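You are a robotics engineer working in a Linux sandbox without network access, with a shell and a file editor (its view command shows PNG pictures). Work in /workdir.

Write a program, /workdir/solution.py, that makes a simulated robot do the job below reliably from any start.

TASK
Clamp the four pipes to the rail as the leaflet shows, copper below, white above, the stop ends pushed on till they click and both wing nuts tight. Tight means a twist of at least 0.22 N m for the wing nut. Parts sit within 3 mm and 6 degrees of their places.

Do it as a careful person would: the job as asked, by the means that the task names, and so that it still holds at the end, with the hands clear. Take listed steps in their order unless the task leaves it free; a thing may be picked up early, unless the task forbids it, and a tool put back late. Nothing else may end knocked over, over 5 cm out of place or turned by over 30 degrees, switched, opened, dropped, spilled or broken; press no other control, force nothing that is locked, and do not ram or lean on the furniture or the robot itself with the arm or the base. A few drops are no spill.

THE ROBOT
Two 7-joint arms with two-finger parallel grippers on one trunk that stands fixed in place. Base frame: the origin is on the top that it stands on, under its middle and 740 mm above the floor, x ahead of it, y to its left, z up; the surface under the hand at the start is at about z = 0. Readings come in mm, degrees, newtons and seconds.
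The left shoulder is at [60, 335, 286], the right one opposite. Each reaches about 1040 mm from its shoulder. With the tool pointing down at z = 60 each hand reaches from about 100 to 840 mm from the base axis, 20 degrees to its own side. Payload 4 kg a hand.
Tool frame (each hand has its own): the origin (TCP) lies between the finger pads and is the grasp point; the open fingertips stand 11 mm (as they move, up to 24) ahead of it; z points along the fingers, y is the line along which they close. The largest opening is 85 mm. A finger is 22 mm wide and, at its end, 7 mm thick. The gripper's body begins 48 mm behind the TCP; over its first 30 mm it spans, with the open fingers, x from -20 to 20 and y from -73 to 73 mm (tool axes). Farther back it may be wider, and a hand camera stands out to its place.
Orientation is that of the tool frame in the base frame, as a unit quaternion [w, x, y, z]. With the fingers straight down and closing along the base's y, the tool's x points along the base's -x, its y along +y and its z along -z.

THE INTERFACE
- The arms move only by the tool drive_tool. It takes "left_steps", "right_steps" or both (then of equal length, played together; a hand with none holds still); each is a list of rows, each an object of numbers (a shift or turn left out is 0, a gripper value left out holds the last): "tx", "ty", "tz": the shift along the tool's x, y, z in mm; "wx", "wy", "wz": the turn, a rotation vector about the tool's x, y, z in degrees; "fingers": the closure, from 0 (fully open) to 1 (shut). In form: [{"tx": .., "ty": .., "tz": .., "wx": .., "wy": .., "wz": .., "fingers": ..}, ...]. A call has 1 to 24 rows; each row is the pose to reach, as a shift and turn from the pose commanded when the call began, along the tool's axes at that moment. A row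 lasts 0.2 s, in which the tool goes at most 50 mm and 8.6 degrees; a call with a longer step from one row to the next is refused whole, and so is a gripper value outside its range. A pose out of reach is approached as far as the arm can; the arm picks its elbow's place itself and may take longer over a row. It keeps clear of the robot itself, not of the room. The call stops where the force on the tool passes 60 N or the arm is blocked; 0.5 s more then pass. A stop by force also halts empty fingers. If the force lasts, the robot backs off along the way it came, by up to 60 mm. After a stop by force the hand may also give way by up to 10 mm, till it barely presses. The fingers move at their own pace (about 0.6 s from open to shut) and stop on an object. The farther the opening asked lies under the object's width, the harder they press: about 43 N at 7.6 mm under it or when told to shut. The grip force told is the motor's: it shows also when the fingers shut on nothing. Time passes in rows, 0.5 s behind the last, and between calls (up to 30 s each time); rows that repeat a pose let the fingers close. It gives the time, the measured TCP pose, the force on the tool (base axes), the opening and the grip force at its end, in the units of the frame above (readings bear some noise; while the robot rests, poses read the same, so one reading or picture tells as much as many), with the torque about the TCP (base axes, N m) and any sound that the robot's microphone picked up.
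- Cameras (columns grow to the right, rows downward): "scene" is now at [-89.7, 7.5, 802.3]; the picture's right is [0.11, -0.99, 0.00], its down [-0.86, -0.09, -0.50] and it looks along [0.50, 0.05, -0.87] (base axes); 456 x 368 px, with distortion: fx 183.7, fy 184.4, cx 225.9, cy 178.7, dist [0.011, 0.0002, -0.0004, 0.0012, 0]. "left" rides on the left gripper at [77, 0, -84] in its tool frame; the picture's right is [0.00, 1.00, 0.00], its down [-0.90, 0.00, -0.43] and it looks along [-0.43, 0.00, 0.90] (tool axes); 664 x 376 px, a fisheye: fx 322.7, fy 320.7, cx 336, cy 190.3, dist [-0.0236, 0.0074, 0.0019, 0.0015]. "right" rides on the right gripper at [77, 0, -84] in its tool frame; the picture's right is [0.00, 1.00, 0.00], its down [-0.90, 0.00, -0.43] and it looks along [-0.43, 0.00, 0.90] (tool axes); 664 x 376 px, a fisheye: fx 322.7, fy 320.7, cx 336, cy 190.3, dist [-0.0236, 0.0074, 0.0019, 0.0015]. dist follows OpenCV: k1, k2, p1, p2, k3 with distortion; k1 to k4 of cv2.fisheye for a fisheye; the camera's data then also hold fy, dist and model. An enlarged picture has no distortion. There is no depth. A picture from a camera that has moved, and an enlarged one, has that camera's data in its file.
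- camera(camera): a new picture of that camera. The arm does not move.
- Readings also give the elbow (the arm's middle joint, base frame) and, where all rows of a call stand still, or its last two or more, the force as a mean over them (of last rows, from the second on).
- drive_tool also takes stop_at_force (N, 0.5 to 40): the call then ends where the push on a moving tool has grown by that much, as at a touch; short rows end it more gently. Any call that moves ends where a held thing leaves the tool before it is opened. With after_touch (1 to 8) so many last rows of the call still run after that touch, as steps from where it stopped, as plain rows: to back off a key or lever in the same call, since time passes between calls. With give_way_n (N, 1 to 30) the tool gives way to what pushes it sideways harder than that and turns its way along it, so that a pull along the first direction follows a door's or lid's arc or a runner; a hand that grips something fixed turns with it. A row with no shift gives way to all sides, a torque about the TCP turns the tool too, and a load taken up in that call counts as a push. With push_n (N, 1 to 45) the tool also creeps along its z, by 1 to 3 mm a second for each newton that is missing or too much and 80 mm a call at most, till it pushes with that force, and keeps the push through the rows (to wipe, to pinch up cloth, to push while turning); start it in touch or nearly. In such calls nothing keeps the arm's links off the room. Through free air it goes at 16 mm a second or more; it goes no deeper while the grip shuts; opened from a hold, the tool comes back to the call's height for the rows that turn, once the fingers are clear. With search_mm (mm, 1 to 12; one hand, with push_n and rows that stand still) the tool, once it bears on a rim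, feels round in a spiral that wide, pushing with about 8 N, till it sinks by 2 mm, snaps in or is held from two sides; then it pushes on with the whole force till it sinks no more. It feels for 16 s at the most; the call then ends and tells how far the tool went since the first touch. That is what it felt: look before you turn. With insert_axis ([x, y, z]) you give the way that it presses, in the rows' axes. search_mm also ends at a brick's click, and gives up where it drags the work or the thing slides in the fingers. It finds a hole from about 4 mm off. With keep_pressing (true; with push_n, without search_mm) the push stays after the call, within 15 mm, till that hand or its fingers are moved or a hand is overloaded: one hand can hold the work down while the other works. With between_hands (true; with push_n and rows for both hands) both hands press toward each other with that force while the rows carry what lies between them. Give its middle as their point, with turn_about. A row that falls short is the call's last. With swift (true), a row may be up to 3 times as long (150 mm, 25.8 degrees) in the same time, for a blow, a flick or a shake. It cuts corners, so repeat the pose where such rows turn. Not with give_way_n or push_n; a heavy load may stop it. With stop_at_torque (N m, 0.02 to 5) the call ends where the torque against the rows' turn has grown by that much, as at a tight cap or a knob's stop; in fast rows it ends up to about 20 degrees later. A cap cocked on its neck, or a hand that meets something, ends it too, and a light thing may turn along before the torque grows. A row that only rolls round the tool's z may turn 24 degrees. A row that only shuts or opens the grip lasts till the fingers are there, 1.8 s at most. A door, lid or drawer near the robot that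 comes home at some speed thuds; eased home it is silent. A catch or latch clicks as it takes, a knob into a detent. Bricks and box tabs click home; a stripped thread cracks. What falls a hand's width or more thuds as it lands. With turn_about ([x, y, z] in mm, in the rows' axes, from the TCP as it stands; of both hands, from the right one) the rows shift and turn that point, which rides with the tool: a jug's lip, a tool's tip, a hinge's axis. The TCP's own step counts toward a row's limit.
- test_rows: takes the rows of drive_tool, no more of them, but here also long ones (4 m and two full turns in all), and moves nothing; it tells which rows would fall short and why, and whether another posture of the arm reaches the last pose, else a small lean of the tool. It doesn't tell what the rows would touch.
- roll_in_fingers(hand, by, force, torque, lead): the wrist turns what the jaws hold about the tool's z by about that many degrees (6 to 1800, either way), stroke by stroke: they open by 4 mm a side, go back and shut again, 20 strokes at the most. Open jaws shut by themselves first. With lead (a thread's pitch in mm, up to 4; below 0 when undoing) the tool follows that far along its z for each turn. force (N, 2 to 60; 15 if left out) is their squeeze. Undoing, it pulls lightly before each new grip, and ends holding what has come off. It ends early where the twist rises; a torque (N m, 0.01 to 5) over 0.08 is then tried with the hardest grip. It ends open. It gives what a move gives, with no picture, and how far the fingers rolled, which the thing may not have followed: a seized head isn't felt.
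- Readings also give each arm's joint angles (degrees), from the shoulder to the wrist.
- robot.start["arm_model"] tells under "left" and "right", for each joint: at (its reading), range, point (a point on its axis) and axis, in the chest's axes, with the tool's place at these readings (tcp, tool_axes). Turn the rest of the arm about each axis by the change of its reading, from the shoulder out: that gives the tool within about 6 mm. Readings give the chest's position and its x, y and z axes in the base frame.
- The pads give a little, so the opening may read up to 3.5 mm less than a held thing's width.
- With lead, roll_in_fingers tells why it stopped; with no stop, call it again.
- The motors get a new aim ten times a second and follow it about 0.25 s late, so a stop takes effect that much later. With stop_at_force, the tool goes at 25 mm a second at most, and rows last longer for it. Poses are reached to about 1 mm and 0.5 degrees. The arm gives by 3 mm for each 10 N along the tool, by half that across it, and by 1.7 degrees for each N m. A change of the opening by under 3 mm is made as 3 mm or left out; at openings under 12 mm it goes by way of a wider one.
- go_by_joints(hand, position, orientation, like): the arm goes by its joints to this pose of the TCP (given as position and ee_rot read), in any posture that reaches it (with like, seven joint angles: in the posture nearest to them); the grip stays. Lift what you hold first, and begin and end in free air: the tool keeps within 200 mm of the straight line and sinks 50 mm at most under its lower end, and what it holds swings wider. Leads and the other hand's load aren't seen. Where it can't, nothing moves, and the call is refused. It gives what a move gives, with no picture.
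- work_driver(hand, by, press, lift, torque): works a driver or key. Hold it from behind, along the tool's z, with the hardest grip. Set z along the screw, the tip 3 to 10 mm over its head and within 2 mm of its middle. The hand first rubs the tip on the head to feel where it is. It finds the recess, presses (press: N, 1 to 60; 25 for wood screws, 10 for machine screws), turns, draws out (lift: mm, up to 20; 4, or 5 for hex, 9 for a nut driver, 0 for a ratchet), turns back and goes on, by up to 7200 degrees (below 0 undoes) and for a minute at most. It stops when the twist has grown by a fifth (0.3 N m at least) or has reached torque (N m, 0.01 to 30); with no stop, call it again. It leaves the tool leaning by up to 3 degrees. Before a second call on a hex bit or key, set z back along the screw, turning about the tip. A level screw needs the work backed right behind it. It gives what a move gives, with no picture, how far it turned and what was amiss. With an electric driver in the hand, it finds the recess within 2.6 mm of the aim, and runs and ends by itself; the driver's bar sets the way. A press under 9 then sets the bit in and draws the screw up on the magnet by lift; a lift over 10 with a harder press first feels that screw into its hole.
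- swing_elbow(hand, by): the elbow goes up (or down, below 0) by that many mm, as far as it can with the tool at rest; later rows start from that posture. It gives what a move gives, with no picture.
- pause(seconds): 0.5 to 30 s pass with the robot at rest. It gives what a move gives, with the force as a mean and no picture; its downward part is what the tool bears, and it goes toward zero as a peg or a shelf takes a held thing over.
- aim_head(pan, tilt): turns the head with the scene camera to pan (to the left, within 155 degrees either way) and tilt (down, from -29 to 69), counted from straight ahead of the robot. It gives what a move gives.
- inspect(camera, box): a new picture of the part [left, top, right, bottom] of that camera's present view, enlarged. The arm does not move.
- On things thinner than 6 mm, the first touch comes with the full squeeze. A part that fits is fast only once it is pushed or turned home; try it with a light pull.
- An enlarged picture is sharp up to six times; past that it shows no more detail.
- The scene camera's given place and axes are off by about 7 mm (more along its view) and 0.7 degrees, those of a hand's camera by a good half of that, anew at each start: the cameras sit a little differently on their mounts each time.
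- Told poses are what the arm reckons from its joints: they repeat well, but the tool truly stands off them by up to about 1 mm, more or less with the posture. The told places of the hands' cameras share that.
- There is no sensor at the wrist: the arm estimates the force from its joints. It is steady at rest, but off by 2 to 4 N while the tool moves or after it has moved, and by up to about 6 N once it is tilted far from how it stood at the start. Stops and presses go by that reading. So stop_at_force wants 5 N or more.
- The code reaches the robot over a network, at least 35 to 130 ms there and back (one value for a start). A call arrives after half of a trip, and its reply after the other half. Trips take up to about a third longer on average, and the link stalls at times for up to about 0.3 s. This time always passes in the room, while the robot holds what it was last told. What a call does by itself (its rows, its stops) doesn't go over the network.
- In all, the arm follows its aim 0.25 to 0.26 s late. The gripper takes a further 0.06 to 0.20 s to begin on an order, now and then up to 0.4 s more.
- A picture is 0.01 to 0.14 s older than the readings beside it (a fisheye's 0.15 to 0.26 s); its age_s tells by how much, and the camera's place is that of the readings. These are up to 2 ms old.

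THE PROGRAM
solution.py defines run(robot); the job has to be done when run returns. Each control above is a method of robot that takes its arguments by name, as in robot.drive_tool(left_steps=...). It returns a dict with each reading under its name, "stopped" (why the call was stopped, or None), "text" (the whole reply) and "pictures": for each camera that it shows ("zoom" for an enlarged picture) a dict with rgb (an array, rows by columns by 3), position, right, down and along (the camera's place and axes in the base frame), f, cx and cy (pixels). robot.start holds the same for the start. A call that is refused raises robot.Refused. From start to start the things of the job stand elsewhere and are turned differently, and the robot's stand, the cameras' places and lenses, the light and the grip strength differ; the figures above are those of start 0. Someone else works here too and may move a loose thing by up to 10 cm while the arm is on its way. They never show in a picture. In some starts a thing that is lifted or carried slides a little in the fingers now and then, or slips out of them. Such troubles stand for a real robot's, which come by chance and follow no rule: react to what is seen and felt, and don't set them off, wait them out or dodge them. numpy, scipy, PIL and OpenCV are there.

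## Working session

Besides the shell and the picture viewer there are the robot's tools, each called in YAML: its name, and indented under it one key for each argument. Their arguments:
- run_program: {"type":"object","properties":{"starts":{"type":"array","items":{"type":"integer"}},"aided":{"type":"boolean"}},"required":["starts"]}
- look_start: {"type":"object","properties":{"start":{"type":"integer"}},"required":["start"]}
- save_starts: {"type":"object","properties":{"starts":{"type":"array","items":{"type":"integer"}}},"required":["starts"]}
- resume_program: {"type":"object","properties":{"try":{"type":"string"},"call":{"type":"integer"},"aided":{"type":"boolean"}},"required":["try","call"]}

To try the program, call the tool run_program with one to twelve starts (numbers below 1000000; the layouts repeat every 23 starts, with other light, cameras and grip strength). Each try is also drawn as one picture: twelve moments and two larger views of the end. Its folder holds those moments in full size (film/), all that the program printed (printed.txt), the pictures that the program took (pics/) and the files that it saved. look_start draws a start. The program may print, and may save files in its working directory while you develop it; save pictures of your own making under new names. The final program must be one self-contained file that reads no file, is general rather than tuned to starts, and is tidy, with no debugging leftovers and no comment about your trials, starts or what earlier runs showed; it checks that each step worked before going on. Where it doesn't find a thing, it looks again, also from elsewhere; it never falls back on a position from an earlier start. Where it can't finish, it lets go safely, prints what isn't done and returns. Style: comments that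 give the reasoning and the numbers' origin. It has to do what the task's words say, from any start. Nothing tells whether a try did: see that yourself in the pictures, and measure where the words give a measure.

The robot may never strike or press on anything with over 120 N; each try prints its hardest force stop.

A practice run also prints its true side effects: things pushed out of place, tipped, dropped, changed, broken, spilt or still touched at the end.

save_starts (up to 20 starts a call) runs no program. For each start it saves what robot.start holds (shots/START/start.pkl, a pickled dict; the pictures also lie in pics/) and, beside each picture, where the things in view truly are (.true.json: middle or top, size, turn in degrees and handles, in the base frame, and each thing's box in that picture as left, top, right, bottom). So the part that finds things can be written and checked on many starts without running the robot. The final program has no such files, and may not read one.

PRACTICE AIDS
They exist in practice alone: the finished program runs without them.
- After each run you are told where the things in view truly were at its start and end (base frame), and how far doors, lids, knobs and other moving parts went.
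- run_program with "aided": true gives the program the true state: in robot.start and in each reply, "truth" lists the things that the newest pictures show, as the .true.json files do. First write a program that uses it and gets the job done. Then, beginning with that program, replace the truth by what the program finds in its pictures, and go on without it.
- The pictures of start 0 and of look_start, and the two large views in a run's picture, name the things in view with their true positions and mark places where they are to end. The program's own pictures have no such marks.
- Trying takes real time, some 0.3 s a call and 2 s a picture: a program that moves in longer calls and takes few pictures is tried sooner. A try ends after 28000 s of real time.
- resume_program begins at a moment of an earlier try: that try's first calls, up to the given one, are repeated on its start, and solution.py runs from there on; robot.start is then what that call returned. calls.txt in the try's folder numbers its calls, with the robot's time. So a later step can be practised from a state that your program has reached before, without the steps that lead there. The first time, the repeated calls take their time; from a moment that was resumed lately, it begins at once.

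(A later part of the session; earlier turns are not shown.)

```bash
cd /workdir && cat src/a_head.py src/e_arms.py
```

```text
"""Clamp four pipes to the rail, in the ten steps of the leaflet.

Each hand camera is first calibrated on the rail. Loose parts are found by colour and
outline, and measured by fitting the edges of their models to enlarged pictures. A part
that lies the wrong way up is turned in quarter turns on the table before it is fitted.
Every step is checked by touch, sound or sight, and tried again if it went wrong.

Units are mm, degrees and newtons. A pose is a 4 x 4 matrix in the base frame.
"""
import contextlib
import copy
import functools
import itertools
from collections import namedtuple

import cv2
import numpy as np
from scipy.ndimage import gaussian_filter
from scipy.optimize import least_squares
from scipy.spatial.transform import Rotation


class Setback(Exception):
    """A step went wrong in a way that another try may mend."""


class OutOfReach(Setback):
    """An arm has no way to a pose; it hasn't moved."""


class Hopeless(Exception):
    """A step can't be done."""


# ---------------------------------------------------------------------------- geometry

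X, Y, Z = np.eye(3)


def pose(position=(0, 0, 0), turn=(0, 0, 0)):
    """A pose from a position and either a rotation vector or a rotation matrix."""
    result = np.eye(4)
    result[:3, 3] = position
    result[:3, :3] = turn if np.ndim(turn) == 2 else Rotation.from_rotvec(turn, degrees=True).as_matrix()
    return result


def shift(x=0.0, y=0.0, z=0.0):
    return pose((x, y, z))


def spin(axis, angle):
    return pose(turn=axis * float(angle))


def inverse(frame):
    return pose(-frame[:3, :3].T @ frame[:3, 3], frame[:3, :3].T)


def apply(frame, points):
    return np.asarray(points, float) @ frame[:3, :3].T + frame[:3, 3]


def twist(frame):
    """The six numbers of a pose: its shift and its rotation vector."""
    return np.r_[frame[:3, 3], Rotation.from_matrix(frame[:3, :3]).as_rotvec(degrees=True)]


def untwist(numbers):
    return pose(numbers[:3], numbers[3:])


def blend(start, end, share):
    """The pose that lies the given share of the way from one pose to another."""
    return start @ untwist(share * twist(inverse(start) @ end))


def level(frame):
    """The pose with the same origin and heading whose z points straight up."""
    return pose(frame[:3, 3], Z * (heading(frame[:3, 0]) if abs(frame[2, 0]) < 0.7 else heading(frame[:3, 1])))


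def gap(first, second):
    """The distance and the angle between two poses."""
    numbers = twist(inverse(first) @ second)
    return np.linalg.norm(numbers[:3]), np.linalg.norm(numbers[3:])


def heading(vector):
    return np.degrees(np.arctan2(vector[1], vector[0]))


def wrap(angle, period=360):
    return (angle + period / 2) % period - period / 2


def unit(vectors):
    return vectors / np.maximum(np.linalg.norm(vectors, axis=-1, keepdims=True), 1e-9)


def grid(*axes):
    """Every combination of the values given for each axis, one a row."""
    return np.stack(np.meshgrid(*axes, indexing="ij"), -1).reshape(-1, len(axes)).astype(float)


def span(limit, step):
    return np.arange(-limit, limit + step / 2, step)


# -------------------------------------------------------------------------------- arms

def tool_pose(position, yaw, pitch=0.0):
    """Fingers down, with the camera behind them looking toward `yaw`; they lean that way by `pitch`."""
    return pose(position, Z * yaw) @ spin(Y, 180 - pitch)


def yaw_and_pitch(tool):
    yaw = heading(tool[:3, 1]) - 90
    return yaw, np.degrees(np.arctan2(tool[:3, 2] @ spin(Z, yaw)[:3, 0], -tool[2, 2]))


# The fingers swing as they close: the closure, and how far the tips stand ahead of the TCP, by opening.
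OPENINGS = (0, 21.7, 29.4, 38.4, 51.1, 68.5, 85.2)
CLOSURES = (1, 0.75, 0.65, 0.55, 0.4, 0.2, 0)
TIPS = (24.1, 24.2, 24, 22.9, 21, 17, 11)
WIDE_OPEN, SHUT = 85, 0
PAD = 11.0      # half a finger's width


def tip(opening):
    return np.interp(opening, OPENINGS, TIPS)


@functools.lru_cache(None)
def finger_model(opening):
    """The gripper's front, which its camera sees: the palm, and for each finger its tip, pad and knuckle."""
    inner, end = opening / 2, tip(opening)
    solids = [block(-20, 20, -73, 73, -80, -48)]
    for turn in (FLAT, ABOUT):
        solids += [block(-PAD, PAD, inner, inner + 6.5, end - 7, end, turn),
                   block(-PAD, PAD, inner, inner + 13, end - 38, end - 7, turn),
                   block(-20, 20, inner, inner + 28, -48, end - 38, turn)]
    return Model(solids)


@functools.lru_cache(None)
def hand_model(opening):
    """The same with the gripper's body, the wrist, and the camera's bracket, to which the robot
    itself gives up to 10 mm more room than it takes."""
    return Model(finger_model(opening).solids + [post(43, -138, -80), block(-60, 102, -14, 14, -121, -85),
                                                 block(-46, 78, -48, 48, -170, -138), post(48, -355, -170)])


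def lowest(tool, opening):
    """The height of the fingers' lowest corner."""
    return apply(tool, finger_model(opening).points)[:, 2].min()


def raised(frame, height):
    return shift(z=height) @ frame


def at_height(frame, height):
    return raised(frame, height - frame[2, 3])


def creep(start, end, step):
    """Poses a short row apart, for a gentle touch."""
    return [blend(start, end, share) for share in np.linspace(0, 1, int(gap(start, end)[0] / step) + 2)]


def sweep(start, goal, corners, turn, count):
    """Tool poses along a line through some corners. The hand turns about the upright by `turn`,
    while its lean goes over from that of the start to that of the goal."""
    shares = np.linspace(0, 1, count)
    lengths = np.r_[0, np.cumsum(np.linalg.norm(np.diff(corners, axis=0), axis=1) + 1e-6)]
    leans = [unit(np.cross(tool[:3, 2], Z)) * np.arccos(np.clip(-tool[2, 2], -1, 1)) for tool in (start, goal)]
    path = np.tile(np.eye(4), (count, 1, 1))
    path[:, :3, 3] = np.transpose([np.interp(shares * lengths[-1], lengths, column) for column in corners.T])
    path[:, :3, :3] = (Rotation.from_rotvec(leans[0] + np.outer(shares, leans[1] - leans[0]))
                       * Rotation.from_rotvec(np.outer(shares, Z * turn), degrees=True)
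                       * Rotation.from_rotvec(-leans[0])).as_matrix() @ start[:3, :3]
    return list(path)


class Chain:
    """An arm's joints, from the robot's own model of them."""

    WRIST, UPPER_ARM, FOREARM = 310.0, 420.8, 314.4     # between the joints' points in that model

    def __init__(self, start, side):
        model, chest = start["arm_model"][side], pose(start["chest position"], np.transpose(start["chest axes"]))
        self.zero, self.ranges = np.array(model["at"]), np.array(model["range"])
        self.points, self.axes = apply(chest, model["point"]), unit(model["axis"] @ chest[:3, :3].T)
        self.tool = chest @ pose(model["tcp"], np.transpose(model["tool_axes"]))
        self.shoulder = np.r_[self.points[0, :2], self.points[1, 2]]

    def reckon(self, joints):
        """For rows of joint angles: the tool's poses, and how they change with each joint (in m and rad)."""
        frames, points, axes = np.tile(np.eye(4), (len(joints), 1, 1)), [], []
        for point, axis, angles in zip(self.points, self.axes, (joints - self.zero).T):
            points.append(frames[:, :3, :3] @ point + frames[:, :3, 3])
            axes.append(frames[:, :3, :3] @ axis)
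            frames[:, :3, :3] = frames[:, :3, :3] @ Rotation.from_rotvec(np.outer(angles, axis), degrees=True).as_matrix()
            frames[:, :3, 3] = points[-1] - frames[:, :3, :3] @ point
        frames = frames @ self.tool
        return frames, np.dstack([np.cross(axes, frames[:, :3, 3] - points) / 1000, axes]).transpose(1, 2, 0)

    def strain(self, joints):
        """What it costs to be near the joints' ends, or near a straight wrist. That has to spin to
        follow the tool, and may come out of it bent the other way, with little turn left."""
        margins = np.minimum(joints - self.ranges[:, 0], self.ranges[:, 1] - joints) / (30, 20, 100, 20, 100, 18, 40)
        margins = np.concatenate([margins, (joints[..., 5:6] - 5) / 30], -1)
        return 6 * (np.clip(1 - margins, 0, 1.5) ** 2).sum(-1)

    def rehearse(self, joints, paths):
        """The strain along each of some equally long paths. The robot follows rows with the least
        motion of its joints, and so does this."""
        joints, strains = np.tile(joints, (len(paths), 1)), []
        for goals in np.swapaxes(paths, 0, 1):
            for _ in range(3):
                frames, slopes = self.reckon(joints)
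                errors = np.c_[(goals - frames)[:, :3, 3] / 1000,
                               Rotation.from_matrix(goals[:, :3, :3] @ frames[:, :3, :3].swapaxes(1, 2)).as_rotvec()]
                steps = slopes.swapaxes(1, 2) @ np.linalg.solve(slopes @ slopes.swapaxes(1, 2) + 1e-4 * np.eye(6), errors[..., None])
                joints = np.clip(joints + np.degrees(steps[..., 0]), *self.ranges.T)
            strains.append(self.strain(joints) + 20 * (np.linalg.norm(errors, axis=1) > 0.02))
        return np.transpose(strains)

    def elbow(self, tool):
        """The highest place of the elbow for a pose, and the wrist's place, both from the shoulder."""
        line = apply(tool, -self.WRIST * Z) - self.shoulder
        length = np.linalg.norm(line)
        along = min((self.UPPER_ARM ** 2 - self.FOREARM ** 2 + length ** 2) / (2 * length), self.UPPER_ARM)
        return along * unit(line) + np.sqrt(self.UPPER_ARM ** 2 - along ** 2) * unit(Z - line * line[2] / length ** 2), line

    def cost(self, tool):
        """What it costs to hold a pose with the elbow up. The joints' ranges are alike both ways,
        so the signs of the angles don't matter."""
        elbow, wrist = self.elbow(tool)
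        forearm, hinge = unit(wrist - elbow), unit(np.cross(Z, wrist))
        bend = np.cross(forearm, tool[:3, 2])
        cosines = [1, 1, 1, unit(elbow) @ forearm, unit(bend) @ hinge, forearm @ tool[:3, 2], -unit(bend) @ tool[:3, 1]]
        joints = np.degrees(np.arccos(np.clip(cosines, -1, 1)))
        # Right over the shoulder the arm has to swing round. On its way across, it has to pass before the mast.
        across = -wrist[1] / self.shoulder[1]
        margins = np.array([np.hypot(wrist[0], wrist[1]) - 60, self.shoulder[0] + wrist[0] / across + 10 if across > 0.85 else 70])
        if margins.min() < 0 or not (10 < joints[3] < 146 and joints[4] < 135 and 8 < joints[5] < 122):
            return np.inf
        return self.strain(joints) + 6 * (np.maximum(1 - margins / (180, 70), 0) ** 2).sum()


HOVER = 110.0       # this high over its place, even the lowest clamp clears the stud's tip


class Arm:
    """One arm with its hand and camera."""

    def __init__(self, robot, readings, side):
        self.robot, self.readings, self.side = robot, readings, side
        self.sign = 1 if side == "left" else -1
        self.chain = Chain(robot.start, side)
        self.aim = self.pose            # the pose last commanded, from which rows count
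        self.lens = robot.start["pictures"][side]
        self.mount = inverse(self.pose) @ Picture(self.lens).told
        self.correction = np.eye(4)     # of the camera's pose, from the calibration
        self.rail = None                # the rail's pose as this arm reckons it
        self.load = None                # the part in the hand, with its pose in the tool's frame
        self.width = 0                  # of what the fingers last closed on
        self.pitch = 0                  # of the hand when it took up its load

    def call(self, control, **arguments):
        reply = getattr(self.robot, control)(**arguments)
        self.readings.update(reply)
        return reply

    def read(self, name):
        return np.array(self.readings[f"{self.side}_{name}"], float)

    @property
    def pose(self):
        return pose(self.read("position"), Rotation.from_quat(np.roll(self.read("ee_rot"), -1)).as_matrix())

    @property
    def opening(self):
        return round(float(self.read("width")))

    @property
    def roll(self):
        """The last joint's angle from its stop; it falls as the hand turns clockwise, seen from above."""
        return 180 - self.sign * self.read("joint angles")[6]

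    @property
    def fingers(self):
        return Body(finger_model(self.opening), self.pose)

    def row(self, goal, opening=None):
        row = dict(zip(("tx", "ty", "tz", "wx", "wy", "wz"), twist(inverse(self.aim) @ goal).tolist()))
        return row if opening is None else dict(row, fingers=float(np.interp(opening, OPENINGS, CLOSURES)))

    def drive(self, path, opening=None, **options):
        """Follow a list of poses, and end at rest. Returns the reply, which tells of a stop."""
        poses = []
        for start, end in zip([self.aim] + path, path):
            distance, angle = gap(start, end)
            count = int(max(distance / 48, angle / 8.3)) + 1
            poses += [blend(start, end, (i + 1) / count) for i in range(count)]
        # 20 rows turn by less than half a turn, so that their rotation vectors don't wrap round.
        for first in range(0, len(poses), 20):
            chunk = poses[first:first + 20]
            rows = [self.row(goal, opening) for goal in chunk + chunk[-1:]]
            reply = self.call("drive_tool", **{f"{self.side}_steps": rows}, **options)
            self.follow(chunk[-1], reply)
            self.mind_load()
            if reply["stopped"]:
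                break
        return reply

    def mind_load(self):
        """The pads give by up to 3.5 mm; fingers that have closed further have lost their load."""
        if self.load and self.opening < self.width - 6:
            name, self.load = self.load.kind.name, None
            raise Setback(f"the {name} slipped out of the {self.side} hand")

    def follow(self, goal, reply):
        """Keep track of the commanded pose, which isn't told. A stop leaves it about where the tool
        is. In free air the measured pose is blended in, as errors in the rows' axes would add up."""
        way = goal[:3, 3] - self.aim[:3, 3]
        if reply["stopped"] and gap(self.aim, goal)[1] < 1:
            self.aim = shift(*unit(way) * (unit(way) @ (self.pose - self.aim)[:3, 3])) @ self.aim
        else:
            self.aim = goal
        distance, angle = gap(self.aim, self.pose)
        if np.linalg.norm(self.read("wrist_force")) < 8 and (distance > 4 or angle > 2):
            self.aim = self.pose
        elif np.linalg.norm(self.read("wrist_force")) < 4 and not reply["stopped"]:
            self.aim = blend(self.aim, self.pose, 0.4)

    def move(self, path, opening=None):
        """Follow a path through free air."""
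        reply = self.drive(path, opening)
        distance, angle = gap(self.pose, path[-1])
        if reply["stopped"] or distance > 6 or angle > 3:
            self.aim = self.pose
            raise Setback(f"the {self.side} arm didn't arrive: {reply['stopped'] or 'out of reach'}")

    def feel(self, goal, slow=4.0, beyond=0.0, force=6):
        """Go straight to a pose and on beyond it, till something is touched. The stop comes 0.25 s late,
        so the last stretch is taken slowly. Returns by how much the tool is short of the pose."""
        way = unit((goal - self.aim)[:3, 3])
        # The force reading drifts while the arm moves; an early stop is only believed if it recurs.
        for threshold in (force, force + 5):
            near = shift(*-way * np.clip(way @ (goal - self.aim)[:3, 3], 0, slow)) @ goal
            reply = self.drive(creep(near, shift(*way * beyond) @ goal, 1.2), stop_at_force=threshold)
            short = way @ (goal - self.pose)[:3, 3]
            if not reply["stopped"] or short < 1.5:
                break
        return short

    def grip(self, opening):
        """Only move the fingers; such a row lasts till they are there."""
        self.call("drive_tool", **{f"{self.side}_steps": [{"fingers": self.row(self.aim, opening)["fingers"]}]})

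    def close_on(self, width):
        self.grip(SHUT)
        self.width = width
        if not -5 < self.opening - width < 3:
            found = self.opening
            self.grip(max(found, width) + 12)
            raise Setback(f"the {self.side} hand closed to {found} mm instead of {width}")

    def leave(self, opening):
        """Let go, and rise."""
        self.load = None
        self.grip(opening)
        self.rise()

    def rise(self):
        """Near the robot's body the hand may not get all the way up; 60 mm clear the loose parts."""
        height = self.pose[2, 3]
        if self.drive([raised(self.aim, HOVER)])["stopped"] or self.pose[2, 3] < height + 60:
            raise Setback(f"the {self.side} hand can't rise")

    def reaches(self, path):
        rows, last = [self.row(goal) for goal in path], np.zeros(3)
        for row in rows:    # past half a turn, the rotation vector has to run on rather than wrap round
            turn = np.array([row["wx"], row["wy"], row["wz"]])
            last = min(turn, turn - 360 * unit(turn), key=lambda choice: np.linalg.norm(choice - last))
            row.update(zip(("wx", "wy", "wz"), last.tolist()))
        try:
            reply = self.robot.test_rows(**{f"{self.side}_steps": rows})
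        except self.robot.Refused:
            return False
        return "every row is in reach" in reply["text"]

    def bearing(self, point):
        return heading(point - self.chain.shoulder)

    def lift_elbow(self):
        """Rows let the elbow wander to the side."""
        drop = (self.chain.shoulder + self.chain.elbow(self.pose)[0] - self.read("elbow"))[2]
        if drop > 25:
            self.swing_elbow(drop + 10)

    def swing_elbow(self, rise):
        with contextlib.suppress(self.robot.Refused):
            self.call("swing_elbow", hand=self.side, by=float(rise))

    def lookout(self, point, yaw, pitch, distance, aside=0):
        """The tool's pose from which a point is seen a little above the fingers."""
        tool = tool_pose((0, 0, 0), yaw, pitch)
        return shift(*(point - apply(tool @ self.mount, (aside, -0.1 * distance, distance)))) @ tool

    def develop(self, data):
        """A picture's told place differs from the hand's by up to a millimetre; what counts is the hand's."""
        turn = Picture(data).told[:3, :3] @ self.mount[:3, :3].T
        return Picture(dict(data, position=self.pose[:3, 3] + turn @ self.mount[:3, 3]), self.correction)

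    def look(self):
        return self.develop(self.call("camera", camera=self.side)["pictures"][self.side])

    def look_at(self, body, margin=12):
        """An enlarged picture of a body and a margin round it."""
        pixels = Picture(self.lens).project(apply(body.pose, body.model.points), self.pose @ self.mount @ self.correction)
        size = np.array(self.lens["rgb"].shape[1::-1])
        scale = self.lens["f"] / np.linalg.norm((self.pose @ self.mount - body.pose)[:3, 3])
        low = np.clip(pixels.min(0) - margin * scale, 0, size - 110)
        high = np.clip(pixels.max(0) + margin * scale, low + 110, size)     # sharp up to six times
        reply = self.call("inspect", camera=self.side, box=[int(value) for value in (*low, *high)])
        return self.develop(reply["pictures"]["zoom"])
```

```bash
cd /workdir && cat src/f_table.py src/g_plans.py
```

```text
# ------------------------------------------------------------------ what is on the table

# The robot's own mast (foot, plate and pole) and the columns of its arms, measured in the hands' pictures.
ROBOT_BODIES = [Body(Model([post(51, 0, 80), block(-116, 66, -25, 25, 78, 104), post(18, 104, 118, shift(-88)),
                            post(17, 0, 700, pose((-5, 0, 100), Y * -11))]), FLAT),
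                *(Body(Model([post(50, 0, 200), post(58, 200, 350)]), shift(60, y)) for y in (-332, 332))]
# The wood that a pipe or a cover starts on, in that part's frame.
RACK = Model([block(-92, 92, -48, 48, -25, -15), block(-92, -68, -48, 48, -25, -5), block(68, 92, -48, 48, -25, -5)])
BATTEN = Model([block(-14, 14, -35, 35, -16, -2)])
# What the pipes, the stop ends and the fingers round them pass through or hide, in the rail's frame.
WORKSPACE = Model([block(-146, 180, -64, 64, 0, 120)])
NEEDED = {GREEN: 4, BLACK: 2, COVER: 2, COPPER: 2, WHITE: 2, STOP_END: 4, NUT: 2}


class Table:
    """All that has been seen of the table and the things on it."""

    def __init__(self):
        self.bare = np.zeros(GROUND.shape[:2], bool)    # where wood has been seen
        self.top = np.zeros(GROUND.shape[:2], np.uint8)
        self.rail, self.leaflet, self.stands = None, [], []
        self.loose, self.fitted = [], []                # the poses of fitted parts are in the rail's frame

    def assembly(self, rail=None, without=None):
        rail = self.rail if rail is None else rail
        return [] if rail is None else [Body(RAIL.model, rail)] + [
            Body(part.kind.model, rail @ part.pose) for part in self.fitted if part is not without]

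    def bodies(self, without=None, trust=0):
        return (ROBOT_BODIES + self.leaflet + self.stands + self.assembly()
                + [part.body for part in self.loose if part is not without and part.trust > trust])

    def things(self):
        """The bodies that aren't wooden, each with its colour, from the lowest up."""
        parts = [(part.body, part.kind.colours[0]) for part in self.loose if part.trust > CERTAIN]
        return (parts + list(zip(self.assembly(), ["grey"] + [part.kind.colours[0] for part in self.fitted]))
                + [(body, "grey") for body in ROBOT_BODIES + self.leaflet])

    @property
    def workspace(self):
        return Body(WORKSPACE, self.rail)

    @property
    def finished(self):
        """The assembly as it will be in the end."""
        return [Body(kind.model, self.rail @ goal) for kind, goal in STEPS]

    def missing(self, kinds):
        parts = self.fitted + [part for part in self.loose if part.trust > SURE]
        return [kind for kind in kinds if sum(part.kind is kind for part in parts) < NEEDED[kind]]

    def map(self, view):
        """Add the wood that a view shows. The top is the outline round the largest stretch of it."""
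        self.bare |= cv2.morphologyEx(view.share("wood"), cv2.MORPH_OPEN, disc(4)) > 0
        outline = largest_outline(self.bare)
        if outline is not None:
            self.top = cv2.fillConvexPoly(np.zeros_like(self.top), outline, 1)

    def find_leaflet(self):
        """The leaflet hides the largest part of the top. Its foot is that part's longest side toward
        the rail, and from there it leans back at 45 degrees."""
        hidden = self.top & ~self.bare
        cv2.circle(hidden, to_cells(self.rail[:3, 3]).astype(int).tolist(), round(160 / CELL), 0, -1)
        outline = largest_outline(cv2.morphologyEx(hidden, cv2.MORPH_OPEN, disc(20)))
        if outline is None:
            return
        corners = cv2.approxPolyDP(outline, 8 / CELL, True)[:, 0] * CELL + MAP_CORNER
        sides = np.roll(corners, -1, 0) - corners
        middles, backs = corners + sides / 2, sides @ [[0, 1], [-1, 0]]
        backs *= np.sign((backs * (corners.mean(0) - middles)).sum(1))[:, None]
        foot = (backs * unit(middles - self.rail[:2, 3])).sum(1).argmax()
        half = max(np.linalg.norm(sides[foot]), 420) / 2 + 25
        slope = pose([*middles[foot], 0], Z * heading(backs[foot])) @ spin(Y, -47)
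        self.leaflet = [Body(Model([block(-3, 420, -half, half, -60, 0)]), slope)]

    def note(self, view):
        """Bring the list of loose parts up to date with a view."""
        for body in self.leaflet + self.assembly():
            view.cover(body)
        wood = view.share("wood")
        self.loose = [part for part in self.loose if view.filled(part.body, wood) < 0.6]
        for part in self.loose:
            if part.trust > CERTAIN and view.filled(part.body, wood) < 0.2:
                view.cover(part.body)
        # Large things first, since a corner of one may pass for a small one.
        for kinds in ([COPPER, WHITE], [GREEN], [BLACK, COVER], [STOP_END, NUT]):
            for part in view.find(kinds, self.top):
                self.add(part)

    def holds(self, part):
        return sample(self.top, to_cells(part.core)[None]).mean() > 0.7

    def add(self, part):
        """Take a find into the list, unless it is off the top or a better one is in its place."""
        if part.trust < POSSIBLE or not self.holds(part):
            return
        rivals = [other for other in self.loose if part.overlaps(other)]
        if all(part.rank > other.rank for other in rivals):
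            self.loose = [other for other in self.loose if other not in rivals] + [part]
            stand = {COPPER: RACK, WHITE: RACK, COVER: BATTEN}.get(part.kind)
            if stand and part.trust > SURE and not self.fitted:
                self.stands = [body for body in self.stands if gap(body.pose, part.pose)[0] > 20]
                self.stands.append(Body(stand, level(part.pose) @ shift(z=part.kind.rests[0][2, 3] - part.pose[2, 3])))

    def free_spots(self, origin):
        """A few places to set a part down, with their costs: roomy, well inside the top, handy for
        both arms and not far from where the part comes from."""
        spots = grid(np.arange(160, 660, 35), np.arange(-280, 300, 35))
        spots = spots[sample(cv2.erode(self.top, disc(55)), to_cells(spots)[None])[0] > 0]
        rings = [circle_samples(radius, 5, 15)[:, :3] for radius in (10, 30, 50, 70, 90)]
        bodies, costs = self.bodies() + [self.workspace], []
        for spot in spots:
            free = next((count for count, ring in enumerate(rings) if clearance(ring + [*spot, 0], bodies) < 12), len(rings))
            costs.append(len(rings) - free + np.linalg.norm(spot - (380, 30)) / 200 + np.linalg.norm(spot - origin) / 400)
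        chosen = []
        for index in np.argsort(costs):
            if len(chosen) < 4 and all(np.linalg.norm(spots[index] - spot) > 70 for _, spot in chosen):
                chosen.append((costs[index], spots[index]))
        return chosen


# ---------------------------------------------------------------------------- planning

# `hold` is the part's pose in the tool's frame. `placement` is its place in the rail's frame, or None
# if it is only to be set down elsewhere, with the hand at `last_pitch`.
Plan = namedtuple("Plan", "cost arm part grasp hold width placement last_pitch opening", defaults=[None])
PITCHES = (0, -15, 15, -30, 30)
PITCH_RANGE = (-60, 45)     # beyond it, the back of the hand or its camera meets the table


def tippings(kind):
    """Pairs of the hand's pitch as it takes a part, and the turn by which it then tips it. A nut rights
    itself from a tilt of up to 49 degrees, so the hand may leave the last 35 of a turn to it."""
    return [(45, 90), (-45, -90)] + [(15, 90), (0, 90), (-15, -90), (45, 125), (-45, -125)] * (kind is NUT)


def same_way_up(first, second):
    return first[2, :3] @ second[2, :3] > 0.9


def placements(kind, place, goal):
    """The poses that count as the goal and that a part can be brought into without tipping it."""
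    return [goal @ twin for twin in kind.twins if same_way_up(goal @ twin, place)]


def grasp_at(point, yaw, pitch, dip, width):
    """The tool's pose with the pads on a point, and their lowest corners `dip` below it.
    Leaning fingers reach further on; at 45 degrees these corners lie right under the point."""
    fingertips = tool_pose((pitch / 6.5, 0, PAD * abs(np.sin(np.radians(pitch))) - dip), 0, pitch)
    return pose(point, Z * yaw) @ fingertips @ shift(z=-tip(width))


def plain_grasps(kind):
    """Grasps across a part's width, in its level frame, each with a cost for being off the middle or
    shallow, and whether the part can be fitted in it. A stop end is pushed on with the camera over its
    mouth and the wrist not leaning toward the other hand; a nut is turned about the tool's axis."""
    for facing, offset, pitch, dip in itertools.product((0, 180), kind.offsets, PITCHES, kind.dips):
        yield (abs(offset) / 25 + abs(pitch) / 15 + kind.dips[0] - dip,
               grasp_at(offset * X, facing, pitch, dip, kind.widths[1]),
               {STOP_END: facing == 0 and pitch <= 0, NUT: pitch == 0}.get(kind, True))


def lifting_grasps(kind, place):
    """Grasps just to move a part, however it lies, with their costs, holds, widths, and the part's breadth
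    between the fingers. These close level, and so turn the part square to their pads."""
    for axis, width in kind.widths.items():
        for roll in range(0, 180 if kind.is_round and axis else 1, 15):
            part = place @ spin(X, roll)
            slope, across = abs(part[2, axis]), unit(part[:3, axis] * (1, 1, 0))
            if slope > (0.14 if kind.is_round else 0.72):
                continue
            square = pose(part[:3, 3], Rotation.align_vectors([across], [part[:3, axis]])[0].as_matrix() @ part[:3, :3])
            breadth = max(round(np.ptp(apply(part, kind.model.points) @ across)), width)
            for facing, offset, pitch, dip in itertools.product((-90, 90), kind.offsets, range(-45, 46, 15), (8, 5, 1.5)):
                # Leaning pads have to go deeper. Gripped near its lower end, a steep part would meet the palm.
                if abs(pitch) <= 10 * dip and offset * part[2, 0] > -12:
                    grasp = grasp_at(apply(part, offset * X), heading(across) + facing, pitch, dip, width)
                    cost = abs(offset) / 25 + abs(pitch) / 15 + (8 - dip) / 2 + 5 * slope
                    yield cost, grasp, inverse(grasp) @ square, width, breadth


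def tipping_grasps(kind, place, moves):
    """Grasps of a part that lies the wrong way up, for some pairs of a pitch and a turn; with their costs,
    holds and widths, the hand's last pitch, and the part's pose afterward. The pads' corners stay inside
    the part's present bottom and the face that comes to lie below."""
    stands_round = kind.is_round and abs(place[2, 0]) > 0.7
    for roll, (axis, width), facing, (pitch, turn) in itertools.product(
            range(0, 180 if stands_round else 1, 30), kind.widths.items(), (-90, 90), moves):
        part, way = place @ spin(X, roll), np.sign(turn)
        frame = pose(part[:3, 3], Z * (heading(part[:3, axis]) + facing))
        after, slope = frame @ spin(Y, turn) @ inverse(frame) @ part, abs(part[2, axis])
        if slope < 0.45 and any(placements(kind, after, rest) for rest in kind.rests):
            x, _, z = apply(inverse(frame) @ part, kind.model.points).T
            sin, cos = PAD * np.abs([np.sin(np.radians(pitch)), np.cos(np.radians(pitch))])
            fingertips = (way * min((way * x).max() - cos - 1.3, abs(pitch) / 6.5), 0, max(z.min() + sin + 0.6, -8.5))
            grasp = frame @ tool_pose(fingertips, 0, pitch) @ shift(z=-tip(width))
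            # The low wing of a rolled nut is easily missed by the corner of a leaning pad.
            cost = abs(pitch - turn - np.clip(pitch - turn, *PITCH_RANGE)) / 15 + slope * abs(pitch) / 2.5
            yield cost, grasp, inverse(grasp) @ part, width, pitch - turn, after


def turns_needed(kind, place, goal, most=2):
    if placements(kind, place, goal):
        return 0
    grasps = tipping_grasps(kind, place, [move for move in tippings(kind) if abs(move[0]) == 45]) if most else ()
    return 1 + min((turns_needed(kind, after, goal, most - 1) for *_, after in grasps), default=np.inf)


def room(tool, width, bodies, margins=(20, 12, 8)):
    """What it costs to bring the open hand down to a pose, and the opening that suits it best."""
    options = []
    for margin in margins:
        points = Body(hand_model(width + margin), tool).points
        least = min(clearance(points + height * Z, bodies) for height in (0, 20, 50, HOVER))
        options.append(((max(9 - least, 0) / 4) ** 2 + (margins[0] - margin) / 8 if least > 2 else np.inf, width + margin))
        if least > 9:
            break
    return min(options)


def is_shallow(plan):
    """Whether the fingertips only get hold of a cover by going down to what it lies on."""
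    return plan.part.kind is COVER and lowest(plan.grasp, plan.width) > plan.part.pose[2, 3] - 3


def cheapest(candidates, complete):
    """The best of some plans whose costs can only grow when they are worked out in full."""
    best = None
    for candidate in sorted(candidates, key=lambda candidate: candidate.cost):
        if candidate.cost >= (best.cost if best else np.inf):
            break
        candidate = complete(candidate)
        if candidate.cost < (best.cost if best else np.inf):
            best = candidate
    return best


class Planner:
    """Chooses arms, grasps and places to set things down."""

    def __init__(self, table, arms):
        self.table, self.arms = table, arms
        self.barred = []    # pairs of an arm and a pose that it turned out not to reach

    def strain(self, arm, tool):
        if any(arm is other and np.less(gap(tool, place), (12, 10)).all() for other, place in self.barred):
            return np.inf
        return max(arm.chain.cost(tool), arm.chain.cost(raised(tool, HOVER)))

    def options(self, part, goal, fitters):
        """Ways to take a part: to fit it, to tip it toward the right way up, or to move it where it is handier."""
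        kind, turns = part.kind, 0 if part.stray else min(turns_needed(part.kind, part.pose, goal), 3)
        # Two turns are seldom needed, so first look at a part that may lie otherwise than it seemed.
        base = 6 * turns - 4 * (turns > 1 and bool(part.guesses)) + 12 * (part.trust < SURE)
        lifts = list(lifting_grasps(kind, part.pose))
        for arm in self.arms:
            def plan(cost, grasp, hold, width, placement, last_pitch, breadth=None):
                cost += base + self.strain(arm, grasp) + gap(arm.aim, grasp)[0] / 400
                return Plan(cost if lowest(grasp, width) > 0 else np.inf,
                            arm, part, grasp, hold, width, placement, last_pitch, breadth or width)

            for cost, relative, suits in plain_grasps(kind) if turns == 0 and not part.stray else ():
                grasp = level(part.pose) @ relative
                hold = inverse(grasp) @ part.pose
                for placement in placements(kind, part.pose, goal) if suits and arm in fitters else ():
                    target = arm.rail @ placement @ inverse(hold)
                    yield plan(cost + self.strain(arm, target), grasp, hold, kind.widths[1], placement, None)
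            for cost, grasp, hold, width, pitch, after in tipping_grasps(kind, part.pose, tippings(kind)) if turns else ():
                if turns_needed(kind, after, goal, 1) < turns:
                    yield plan(cost + 0.5 * (arm not in fitters), grasp, hold, width, None, pitch)
            for cost, grasp, hold, width, breadth in lifts:
                yield plan(cost + 12 * (not part.stray), grasp, hold, width, None, yaw_and_pitch(grasp)[1], breadth)

    def choose(self, parts, goal, fitters):
        """The best plan for getting one of these parts to the goal, or None."""
        def complete(plan):
            bodies = self.table.bodies(plan.part, SURE)     # a doubtful find is left to the hand's sense of touch
            grasp = raised(plan.grasp, 4 * is_shallow(plan))
            cost, opening = room(grasp, plan.opening, bodies, (10,) if is_shallow(plan) else (20, 12, 8))
            if plan.placement is None and clearance(Body(finger_model(plan.width), grasp).points, bodies) < 1:
                cost = np.inf
            if plan.placement is not None and cost < np.inf:
                cost += room(self.table.rail @ plan.placement @ inverse(plan.hold), plan.width, bodies, (12, 8))[0]
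            return plan._replace(cost=plan.cost + cost, opening=opening)

        return cheapest([plan for part in parts for plan in self.options(part, goal, fitters)], complete)

    def must_move(self, part, goal):
        """Whether a part has fallen, is in the way, or will be shut in by the assembly as that grows."""
        bodies, plans = self.table.finished + ROBOT_BODIES, self.options(part, goal, ())
        return part.stray or clearance(part.body.points, [self.table.workspace]) < 1 or (
            gap(part.pose, self.table.rail)[0] < 280
            and not any(room(plan.grasp, plan.width, bodies)[0] < 2 for plan in plans if plan.cost < np.inf))

    def parking(self, arm, pitch, goal, fitters):
        """The best way for a hand at this pitch to set its load down, with the next grasp in mind."""
        kind, hold, bodies = arm.load.kind, arm.load.pose, self.table.bodies() + self.table.finished
        # However the part has turned between the pads, it is to lie square on the table.
        held = tool_pose((0, 0, 0), 0, pitch) @ hold
        axis = np.abs(held[2, :3]).argmax()
        pitch -= np.degrees(np.cross(held[:3, axis] * np.sign(held[2, axis]), Z)[1])

        def on_table(pitch):
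            turn = (tool_pose((0, 0, 0), 0, pitch) @ hold)[:3, :3]
            return pose(-Z * (kind.model.points @ turn[2]).min(), turn)

        lying, tool = on_table(pitch), on_table(np.clip(pitch, *PITCH_RANGE)) @ inverse(hold)
        candidates = []
        for (cost, spot), yaw in itertools.product(self.table.free_spots(arm.aim[:2, 3]), range(0, 360, 30)):
            place = pose([*spot, 0], Z * yaw)
            candidates.append(Plan(cost + self.strain(arm, place @ tool) + gap(arm.aim, place @ tool)[1] / 200, arm,
                                   Part(kind, place @ lying), place @ tool, hold, arm.width, None, pitch))

        def complete(plan):
            cost, opening = room(plan.grasp, plan.width, bodies, (16, 10))
            if clearance(plan.part.body.points, bodies + [self.table.workspace]) < 10 or not self.table.holds(plan.part):
                cost = np.inf
            if cost < np.inf and goal is not None:
                later = self.choose([plan.part], goal, fitters)
                cost += min(later.cost if later else np.inf, 30) / 2
            return plan._replace(cost=plan.cost + cost, opening=opening)

        return cheapest(sorted(candidates, key=lambda plan: plan.cost)[:24], complete)
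```

```bash
cd /workdir && cat src/h_job.py; sed -n 1,250p src/i_steps.py
```

```text
# ----------------------------------------------------------------------------- the job

# Places to look from, for the left hand (x, y, z, yaw, pitch); the right hand mirrors them.
FIRST_LOOKS = [(560, 170, 340, 180, -15), (330, 230, 360, 180, -15), (210, 130, 360, 90, -15)]
MORE_LOOKS = [[(250, 300, 260, 180, 10), (300, 0, 260, 135, -10), (480, 60, 260, 90, -15), (650, 250, 260, 90, -15),
               (680, 400, 260, 90, -15)],
              [(100, 130, 280, -130, 20), (-80, 130, 260, -90, 20)]]
PARK = (400, 560, 380)                          # beside the work and over the leaflet
PASSAGE = [(320, 170), (110, 115), (-110, 115)]  # between an arm's column and the mast


class Job:
    """The two arms, and what is known of the table."""

    def __init__(self, robot):
        readings = dict(robot.start)
        self.robot, self.table = robot, Table()
        self.arms = [Arm(robot, readings, side) for side in ("left", "right")]
        self.planner = Planner(self.table, self.arms)
        self.handled = None     # the kind of part that a hand last went for
        self.mishaps = {}       # for each kind, where a part of it last went astray
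        self.searches = 0       # how often a part has been searched for

    def other(self, arm):
        return self.arms[arm is self.arms[0]]

    # ---- moving about

    def route(self, arm, goal, then, opening):
        """A path that keeps the hand and its load clear of the room, and that the arm can follow
        on to the poses `then`. Paths may rise, go by the passage, and turn the wrist either way."""
        start = arm.aim
        passage = np.array(PASSAGE) * (1, arm.sign)
        detours = [passage[:0]] + [passage[i:j][::way] for i in range(3) for j in range(i + 1, 4)
                                   for way in ((1, -1) if j > i + 1 else (1,))]
        least_turn = wrap(yaw_and_pitch(goal)[0] - yaw_and_pitch(start)[0])
        onward = [blend(first, second, share) for first, second in zip([goal, *then], then) for share in (0.5, 1)]
        paths, costs, rehearsals = [], [], []
        for height, detour, turn in itertools.product((0, 165, 210, 280, 380), detours, least_turn + np.array([-360, 0, 360])):
            ends = np.maximum([start[2, 3], goal[2, 3]], height)
            rises = ends - (start[2, 3], goal[2, 3])
            if abs(turn) > 440 or (height and rises.sum() < 10):
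                continue
            corners = np.c_[np.vstack([start[:2, 3], detour, goal[:2, 3]]), np.linspace(*ends, len(detour) + 2)]
            length = np.linalg.norm(np.diff(corners, axis=0), axis=1).sum()
            path = sweep(start, goal, corners, turn, min(int(max(length / 47, abs(turn) / 24)) + 2, 19))
            # A pose is repeated at a corner, which the lagging arm would cut.
            paths.append(path[:1] * 2 * bool(rises[0]) + path[1:-1] + path[-1:] * 2 * bool(rises[1]) + [goal])
            costs.append((length + 2 * rises.sum()) / 200 + abs(turn) / 150)
            path = sweep(start, goal, corners, turn, 20)
            rehearsals.append([(start + path[0]) / 2] + path + [blend(path[-1], goal, 0.5), goal] + onward)
        strains = arm.chain.rehearse(arm.read("joint angles"), np.array(rehearsals))
        costs += strains.max(1) / 2 + strains[:, -1]
        points = Body(hand_model(opening), FLAT).points
        if arm.load:
            points = np.vstack([points, arm.load.body.points])
        bodies = self.table.bodies() + [Body(hand_model(WIDE_OPEN), self.other(arm).pose)]
        margin = min(18, *[clearance(apply(tool, points), bodies) - 2 for tool in (start, goal)])
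        clear = (paths[index] for index in np.argsort(costs) if all(
            clearance(apply(tool, points), bodies) > margin
            for first, second in zip([start] + paths[index], paths[index]) for tool in creep(first, second, 25)[1:]))
        for path in itertools.islice(clear, 5):
            if arm.reaches(path + list(then)):
                return path
        raise OutOfReach(f"the {arm.side} arm has no way to {goal[:3, 3].round()}")

    def travel(self, arm, goal, then=(), alone=True, opening=WIDE_OPEN):
        """Go to a pose through free air, with the other arm out of the way; an empty hand opens."""
        if alone:
            self.park(self.other(arm))
        # Right beside the other arm's column, the robot allows hardly any move but one away from it.
        away = (arm.aim[:3, 3] - self.other(arm).chain.shoulder) * (1, 1, 0)
        if np.linalg.norm(away) < 185 and gap(arm.aim, goal)[0] > 70:
            arm.drive([shift(*35 * unit(away)) @ arm.aim])
        arm.lift_elbow()
        if arm.load:
            arm.move(self.route(arm, goal, then, arm.opening))
        else:
            arm.move(self.route(arm, goal, then, opening), opening)

    def go_to_any(self, arm, goals):
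        """Go to the handiest of some poses that the arm can get to."""
        for goal in sorted(goals, key=lambda tool: arm.chain.cost(tool) + gap(arm.aim, tool)[1] / 200)[:4]:
            with contextlib.suppress(Setback):
                return self.travel(arm, goal)
        raise OutOfReach(f"the {arm.side} arm has no way to {goals[0][:3, 3].round()}")

    def park(self, arm):
        """Go aside, with the hand turned about as it is now, but away from the last joint's ends."""
        place = np.array(PARK) * (1, arm.sign, 1)
        if np.linalg.norm(arm.aim[:3, 3] - place) > 20:
            roll = np.clip(-arm.sign * arm.read("joint angles")[6], -100, 100)
            self.travel(arm, tool_pose(place, arm.bearing(place) + 180 + roll), alone=False)

    # ---- looking

    def tour(self, looks):
        """Yield an arm with a wide picture from each of the places that it can get to."""
        for arm in sorted(self.arms, key=lambda arm: abs(arm.aim[1, 3])):
            for x, y, z, yaw, pitch in looks:
                with contextlib.suppress(Setback):
                    self.travel(arm, tool_pose((x, arm.sign * y, z), arm.sign * yaw, pitch))
                    yield arm, arm.look()

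    def view(self, picture, fingers):
        view = View(picture, ROBOT_BODIES + [fingers])
        self.table.map(view)
        return view

    def survey(self):
        """Find the rail, calibrate both cameras on it, and then find the leaflet and the parts."""
        shots, rails = [], []
        for looks in (FIRST_LOOKS, MORE_LOOKS[0]):
            for arm, picture in self.tour(looks):
                shots.append((arm, picture, arm.fingers))
                rails += self.view(picture, arm.fingers).find([RAIL], self.table.top)
            rail = max(rails, key=lambda part: part.trust, default=None)
            if rail and rail.trust > POSSIBLE:
                break
        else:
            raise Hopeless("the rail wasn't found")
        self.table.rail = rail.pose
        self.table.find_leaflet()
        for arm in sorted(self.arms, key=lambda arm: abs(arm.aim[1, 3])):
            self.calibrate(arm)
        self.table.bare[:] = False
        views = [self.view(picture.corrected(arm.correction), fingers) for arm, picture, fingers in shots]
        self.table.find_leaflet()
        for view in views:
            self.table.note(view)
        self.search(MORE_LOOKS, NEEDED)

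    def search(self, tours, kinds):
        """Look from more places for as long as parts of these kinds are missing."""
        for looks in tours:
            if self.table.missing(kinds):
                for arm, picture in self.tour(looks):
                    self.table.note(self.view(picture, arm.fingers))
                    if not self.table.missing(kinds):
                        return

    def calibrate(self, arm):
        """Views from four sides tell the camera's offset, which turns with the hand, from the rail's place."""
        bearing, fits = arm.bearing(self.table.rail[:3, 3]), []
        for roll, pitch, distance, aside in ((50, -15, 300, -100), (135, 10, 290, 100), (225, -25, 310, -100),
                                             (310, 0, 290, 100), (180, -10, 350, 0), (90, -10, 350, 0)):
            if len(fits) < 4:
                with contextlib.suppress(Setback):
                    self.travel(arm, arm.lookout(self.table.rail[:3, 3], bearing + roll, pitch, distance, aside))
                    picture = arm.look_at(Body(RAIL.model, self.table.rail), 25)
                    fit = Fit(picture, RAIL.model, self.table.rail, self.table.rail, [9, 9, 7, 1, 1, 2], [arm.fingers],
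                              grid(span(18, 1.5), span(18, 1.5), span(9, 4.5), [0], [0], span(1.5, 0.75)))
                    fits += [fit] if fit.support > 0.55 else []
        if len(fits) < 3:
            raise Hopeless(f"the {arm.side} camera doesn't see the rail well enough")
        arm.correction, arm.rail = calibrate(fits, self.table.rail)
        self.table.rail = arm.rail

    # ---- taking and leaving parts

    def look_about(self, arm, point):
        """Bring the list of loose parts up to date round a point."""
        bearing = arm.bearing(point)
        lookouts = [arm.lookout(point * (1, 1, 0), bearing + roll, pitch, 330)
                    for roll in range(60, 301, 60) for pitch in (-20, 0, 20)]
        with contextlib.suppress(OutOfReach):
            self.go_to_any(arm, lookouts)
        self.table.note(self.view(arm.look(), arm.fingers))

    def look_for_stray(self, kind, point):
        """Look from all round a point for a part that has fallen onto something."""
        arm, sightings = min(self.arms, key=lambda arm: gap(arm.aim, shift(*point))[0]), []
        point = np.r_[point[:2], 40]
        for roll in (60, 180, 300, 120, 240):
            with contextlib.suppress(OutOfReach):
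                if len(sightings) < 3:
                    self.go_to_any(arm, [arm.lookout(point, arm.bearing(point) + roll, pitch, 320) for pitch in (0, 12)])
                    picture = arm.look_at(Body(Model([post(FALL, 0, 1)]), shift(*point)), 30)
                    sightings.append(Sighting(picture, kind, self.table.top, self.table.things() + [(arm.fingers, "dark")]))
                    keep_sighting(kind, point, picture, self.table.things() + [(arm.fingers, "dark")])
        part = find_stray(kind, sightings, point) if len(sightings) > 1 else None
        if part:
            self.table.loose = [other for other in self.table.loose
                                if other.trust > CERTAIN or not part.overlaps(other)] + [part]

    def recover(self, kind):
        """Search for as long as a part of this kind is missing: where it went astray, all over the
        table, and on the rail."""
        if self.table.missing([kind]) and kind in self.mishaps:
            self.look_for_stray(kind, self.mishaps[kind])
        self.searches += len(self.table.missing([kind]))
        if self.searches > 8:
            raise Hopeless(f"no {kind.name} is in sight and within reach")
        self.search([FIRST_LOOKS] + MORE_LOOKS, [kind])
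        if self.table.missing([kind]):
            self.look_for_stray(kind, self.table.rail[:3, 3])

    def examine(self, arm, part):
        """Measure a part from close by. If it isn't as expected, see what is there instead."""
        picture, screens = arm.look_at(part.body, 15), [arm.fingers] + ROBOT_BODIES
        fit = best_fit(picture, part.kind, [part.pose] + part.guesses, screens, 8)
        if fit.support < 0.75 and part.kind in SMALL:
            fit = best_fit(picture, part.kind, [fit.pose] + [pose(part.pose[:3, 3] * (1, 1, 0), Z * yaw) @ rest
                                                             for rest in part.kind.rests for yaw in (0, 30, 60)], screens, 15)
        log("examine", part.kind.name, fit.support, twist(inverse(part.pose) @ fit.pose), fit=fit)
        if fit.support > 0.6:
            part.pose, part.trust, part.guesses = fit.pose, 1.0, []
            return True
        self.table.loose.remove(part)
        self.look_about(arm, part.pose[:3, 3])
        # If it seems from afar to be just there again, it doesn't lie flat, or it is something else.
        doubles = [other for other in self.table.loose if other.kind is part.kind and other.trust < 1
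                   and gap(other.pose, part.pose)[0] < 12]
        self.table.loose = [other for other in self.table.loose if other not in doubles]
        if part.trust > SURE and self.table.missing([part.kind]):
            self.look_for_stray(part.kind, part.pose[:3, 3])
        return False

    def approach(self, plan):
        """Go to where the part is seen well: over the grasp, or for a pipe higher up and crosswise."""
        arm, place = plan.arm, plan.part.pose
        try:
            if plan.part.kind.model is PIPE_MODEL:
                self.go_to_any(arm, [arm.lookout(place[:3, 3], heading(place[:3, 0]) + turn, pitch, 250)
                                     for turn in (-90, 90) for pitch in (-15, 10)])
            else:
                self.travel(arm, raised(plan.grasp, HOVER), then=[plan.grasp])
        except OutOfReach:
            self.planner.barred.append((arm, plan.grasp))
            return False
        return True

    def take(self, plan, goal, fitters):
        """Measure a plan's part, plan again, and pick it up. Returns the new plan if the part is ready to
        be fitted; one that had to be tipped or moved is set down again."""
        arm, part = plan.arm, plan.part
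        if part.stray or self.approach(plan) and self.examine(arm, part):
            plan = self.planner.choose([part], goal, fitters)
            if plan and plan.arm is arm and self.pick(plan):
                if plan.placement is not None:
                    return plan
                self.set_down(arm, plan.last_pitch, goal, fitters)
        return None

    def fetch(self, kind, goal, fitters):
        """Take a part in a grasp that suits its place."""
        for _ in range(16):
            plan = self.planner.choose([part for part in self.table.loose if part.kind is kind], goal, fitters)
            if plan is None:
                self.table.loose = [part for part in self.table.loose if part.kind is not kind]
                self.planner.barred = []
                self.recover(kind)
            elif plan := self.take(plan, goal, fitters):
                return plan
        raise Setback(f"no {kind.name} could be got ready")

    def clear_workspace(self):
        """Move away the loose parts that lie too near the rail, while they can still be got at."""
        for _ in range(8):
            for part in self.table.loose:
                goal = next((goal for kind, goal in STEPS[len(self.table.fitted):] if kind is part.kind), None)
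                plan = goal is not None and self.planner.must_move(part, goal) and self.planner.choose([part], goal, ())
                if plan and (part.stray or len(self.table.fitted) >= 2):    # the lowest clamps are in nobody's way
                    log("clear", part.kind.name, (inverse(self.table.rail) @ part.pose)[:3, 3])
                    self.take(plan, goal, ())
                    break
            else:
                return

    def pick(self, plan):
        arm, part = plan.arm, plan.part
        log("pick", arm.side, part.kind.name, plan.cost, plan.grasp[:3, 3], np.array(yaw_and_pitch(plan.grasp)), plan.opening, plan.placement is not None)
        self.handled, hover = part.kind, raised(plan.grasp, HOVER)
        try:
            self.travel(arm, hover, then=[plan.grasp, raised(plan.grasp, 70)], opening=plan.opening)
        except OutOfReach:
            self.planner.barred.append((arm, plan.grasp))
            return False
        arm.move([raised(plan.grasp, 55)])
        if is_shallow(plan):
            # The fingertips find what it lies on, and rise by a little more than the 1.3 mm
            # that they reach further as they close.
            short = arm.feel(raised(plan.grasp, -1.8), beyond=3, force=5)
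            arm.move([at_height(arm.aim, arm.pose[2, 3] + 1.6)])
        else:
            short = arm.feel(plan.grasp, force=8)
        log("  short", short, arm.read("wrist_force"))
        self.table.loose.remove(part)
        self.planner.barred.append((arm, plan.grasp))   # if it fails, the next try is to differ
        if short > 2.5:
            raise Setback(f"the {arm.side} hand met something on its way to the {part.kind.name}")
        arm.close_on(plan.width)
        self.planner.barred.pop()
        arm.load, arm.pitch = Part(part.kind, plan.hold), yaw_and_pitch(plan.grasp)[1]
        arm.rise()
        return True

    def check_load(self, arm):
        """Measure how the part sits in the hand. It can only slide and turn in the plane of the pads."""
        load = arm.load
        picture = arm.look_at(Body(load.kind.model, arm.pose @ load.pose), 15)
        tool = picture.told @ inverse(arm.mount)
        body, about = Body(load.kind.model, tool @ load.pose), tool @ shift(z=12)
        along = FIXED if body.model is PIPE_MODEL else 6    # a pipe's ends are out of sight
        # The search also goes a little sideways, by as much as the camera's calibration may be off.
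        trials = grid(span(along, along / 4) if along > 1 else [0], span(1.6, 0.8), span(6, 1.5), [0], span(12, 3), [0])
        fits = [Fit(picture, *body, about, [along / 2, 1, 3, FIXED, 5, FIXED], [arm.fingers], choice)
                for choice in (None, trials)]
        fit = fits[int(fits[1].support > fits[0].support + 0.03)]
        log("in hand", load.kind.name, fit.support, fit.change, arm.opening, fit=fit)
        if fit.support < 0.4:
            raise Setback(f"the {load.kind.name} has shifted in the {arm.side} hand")
        change, sight = fit.change * (1, 0, 1, 0, 1, 0), unit((load.pose - arm.mount)[:3, 3] * (1, 0, 1))
        # Only its size tells how far the part is from the camera, and that is good to about 2 percent.
        if abs(change[:3] @ sight) < 2.5:
            change[:3] -= sight * (change[:3] @ sight)
        load.pose = inverse(tool) @ fit.placed(change)

    def set_down(self, arm, pitch, goal=None, fitters=()):
        """Put the load on a free spot of the table."""
        for _ in range(4):
            plan = self.planner.parking(arm, pitch, goal, fitters)
            if plan is None:
                break
            log("set down", plan.cost, plan.part.pose[:3, 3], np.array(yaw_and_pitch(plan.grasp)))
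            try:
                self.travel(arm, raised(plan.grasp, HOVER), then=[plan.grasp])
            except OutOfReach:
                self.planner.barred.append((arm, plan.grasp))
                continue
            try:
                self.check_load(arm)
                doubt = 8
            except Setback:
                doubt = 40
            target = plan.grasp @ plan.hold @ inverse(arm.load.pose)
            target = raised(target, max(-lowest(target, arm.width), 0))
            arm.move([raised(target, 50)])
            short = arm.feel(target, beyond=5, force=5)
            log("  short", short, arm.read("wrist_force"))
            if short < doubt:
                self.table.loose.append(plan.part)
                arm.leave(plan.opening)
                return
            arm.move([raised(target, HOVER)])
            self.table.note(self.view(arm.look(), arm.fingers))
            self.planner.barred.append((arm, plan.grasp))
        raise Setback("there is no room to set a part down")

    # ---- fitting parts

    def bring(self, plan, place):
        """Carry the load to over its place, and return the tool's pose that puts it there."""
        arm = plan.arm
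        target = place @ inverse(arm.load.pose)
        try:
            self.travel(arm, raised(target, self.under_studs(arm, place) + 22), then=[target])
        except OutOfReach:
            self.planner.barred.append((arm, target))
            raise
        self.check_load(arm)
        return place @ inverse(arm.load.pose)

    def under_studs(self, arm, place):
        """How far the load's bottom is below the studs' tips, once it is in its place."""
        return arm.rail[2, 3] + STUD_TOP - apply(place, arm.load.kind.model.points)[:, 2].min()

    def place_of(self, plan):
        """Where the load is to be, as the arm reckons it. A pipe or stop end keeps its roll."""
        return plan.arm.rail @ plan.placement

    def seat(self, arm, target):
        """Lower the load till it bears, and leave it. That has to be at the right height, but for
        the few millimetres that it may have slid in the fingers."""
        short = arm.feel(target, beyond=4)
        log("  seat", short, arm.read("wrist_force"))
        if not -3.5 < short < 7.5:
            raise Setback(f"the {arm.load.kind.name} came to rest {short:.0f} mm off its height")
        arm.leave(room(target, arm.width, self.table.assembly(arm.rail), (12, 8))[1])

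    def thread(self, plan):
        """Put a clamp or a cover over its stud. If it lands on the stud's tip, try round about."""
        arm, place = plan.arm, self.place_of(plan)
        self.bring(plan, place)
        height = self.under_studs(arm, place)
        for nudge in NUDGES:
            target = shift(*nudge) @ place @ inverse(arm.load.pose)
            arm.move([raised(target, height + 6)])
            short = arm.feel(raised(target, height - 6), slow=10)
            log("  entry", nudge, short, arm.read("wrist_force"))
            if short < 2:
                # Fingertips that reach past a cover meet the clamp below; it drops the rest of the way.
                floor = arm.rail[2, 3] + STUD_TOP - height
                return self.seat(arm, raised(target, max(floor - lowest(target, arm.width), 0)))
            arm.move([raised(arm.aim, 8)])
            self.check_load(arm)
        raise Setback(f"the {arm.load.kind.name} doesn't go over the stud")

    def lay(self, plan):
        """Lay a pipe in its grooves. If it is tilted a little, they right it as it is let go."""
        target = self.bring(plan, self.place_of(plan))
        plan.arm.move([raised(target, 25)])
        self.seat(plan.arm, target)

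    def regrip(self, arm, grasp, kind, alone=True, margin=10):
        """Grip a part that is on the rail."""
        width = kind.widths[1]
        self.travel(arm, raised(grasp, HOVER), then=[grasp], alone=alone, opening=width + margin)
```

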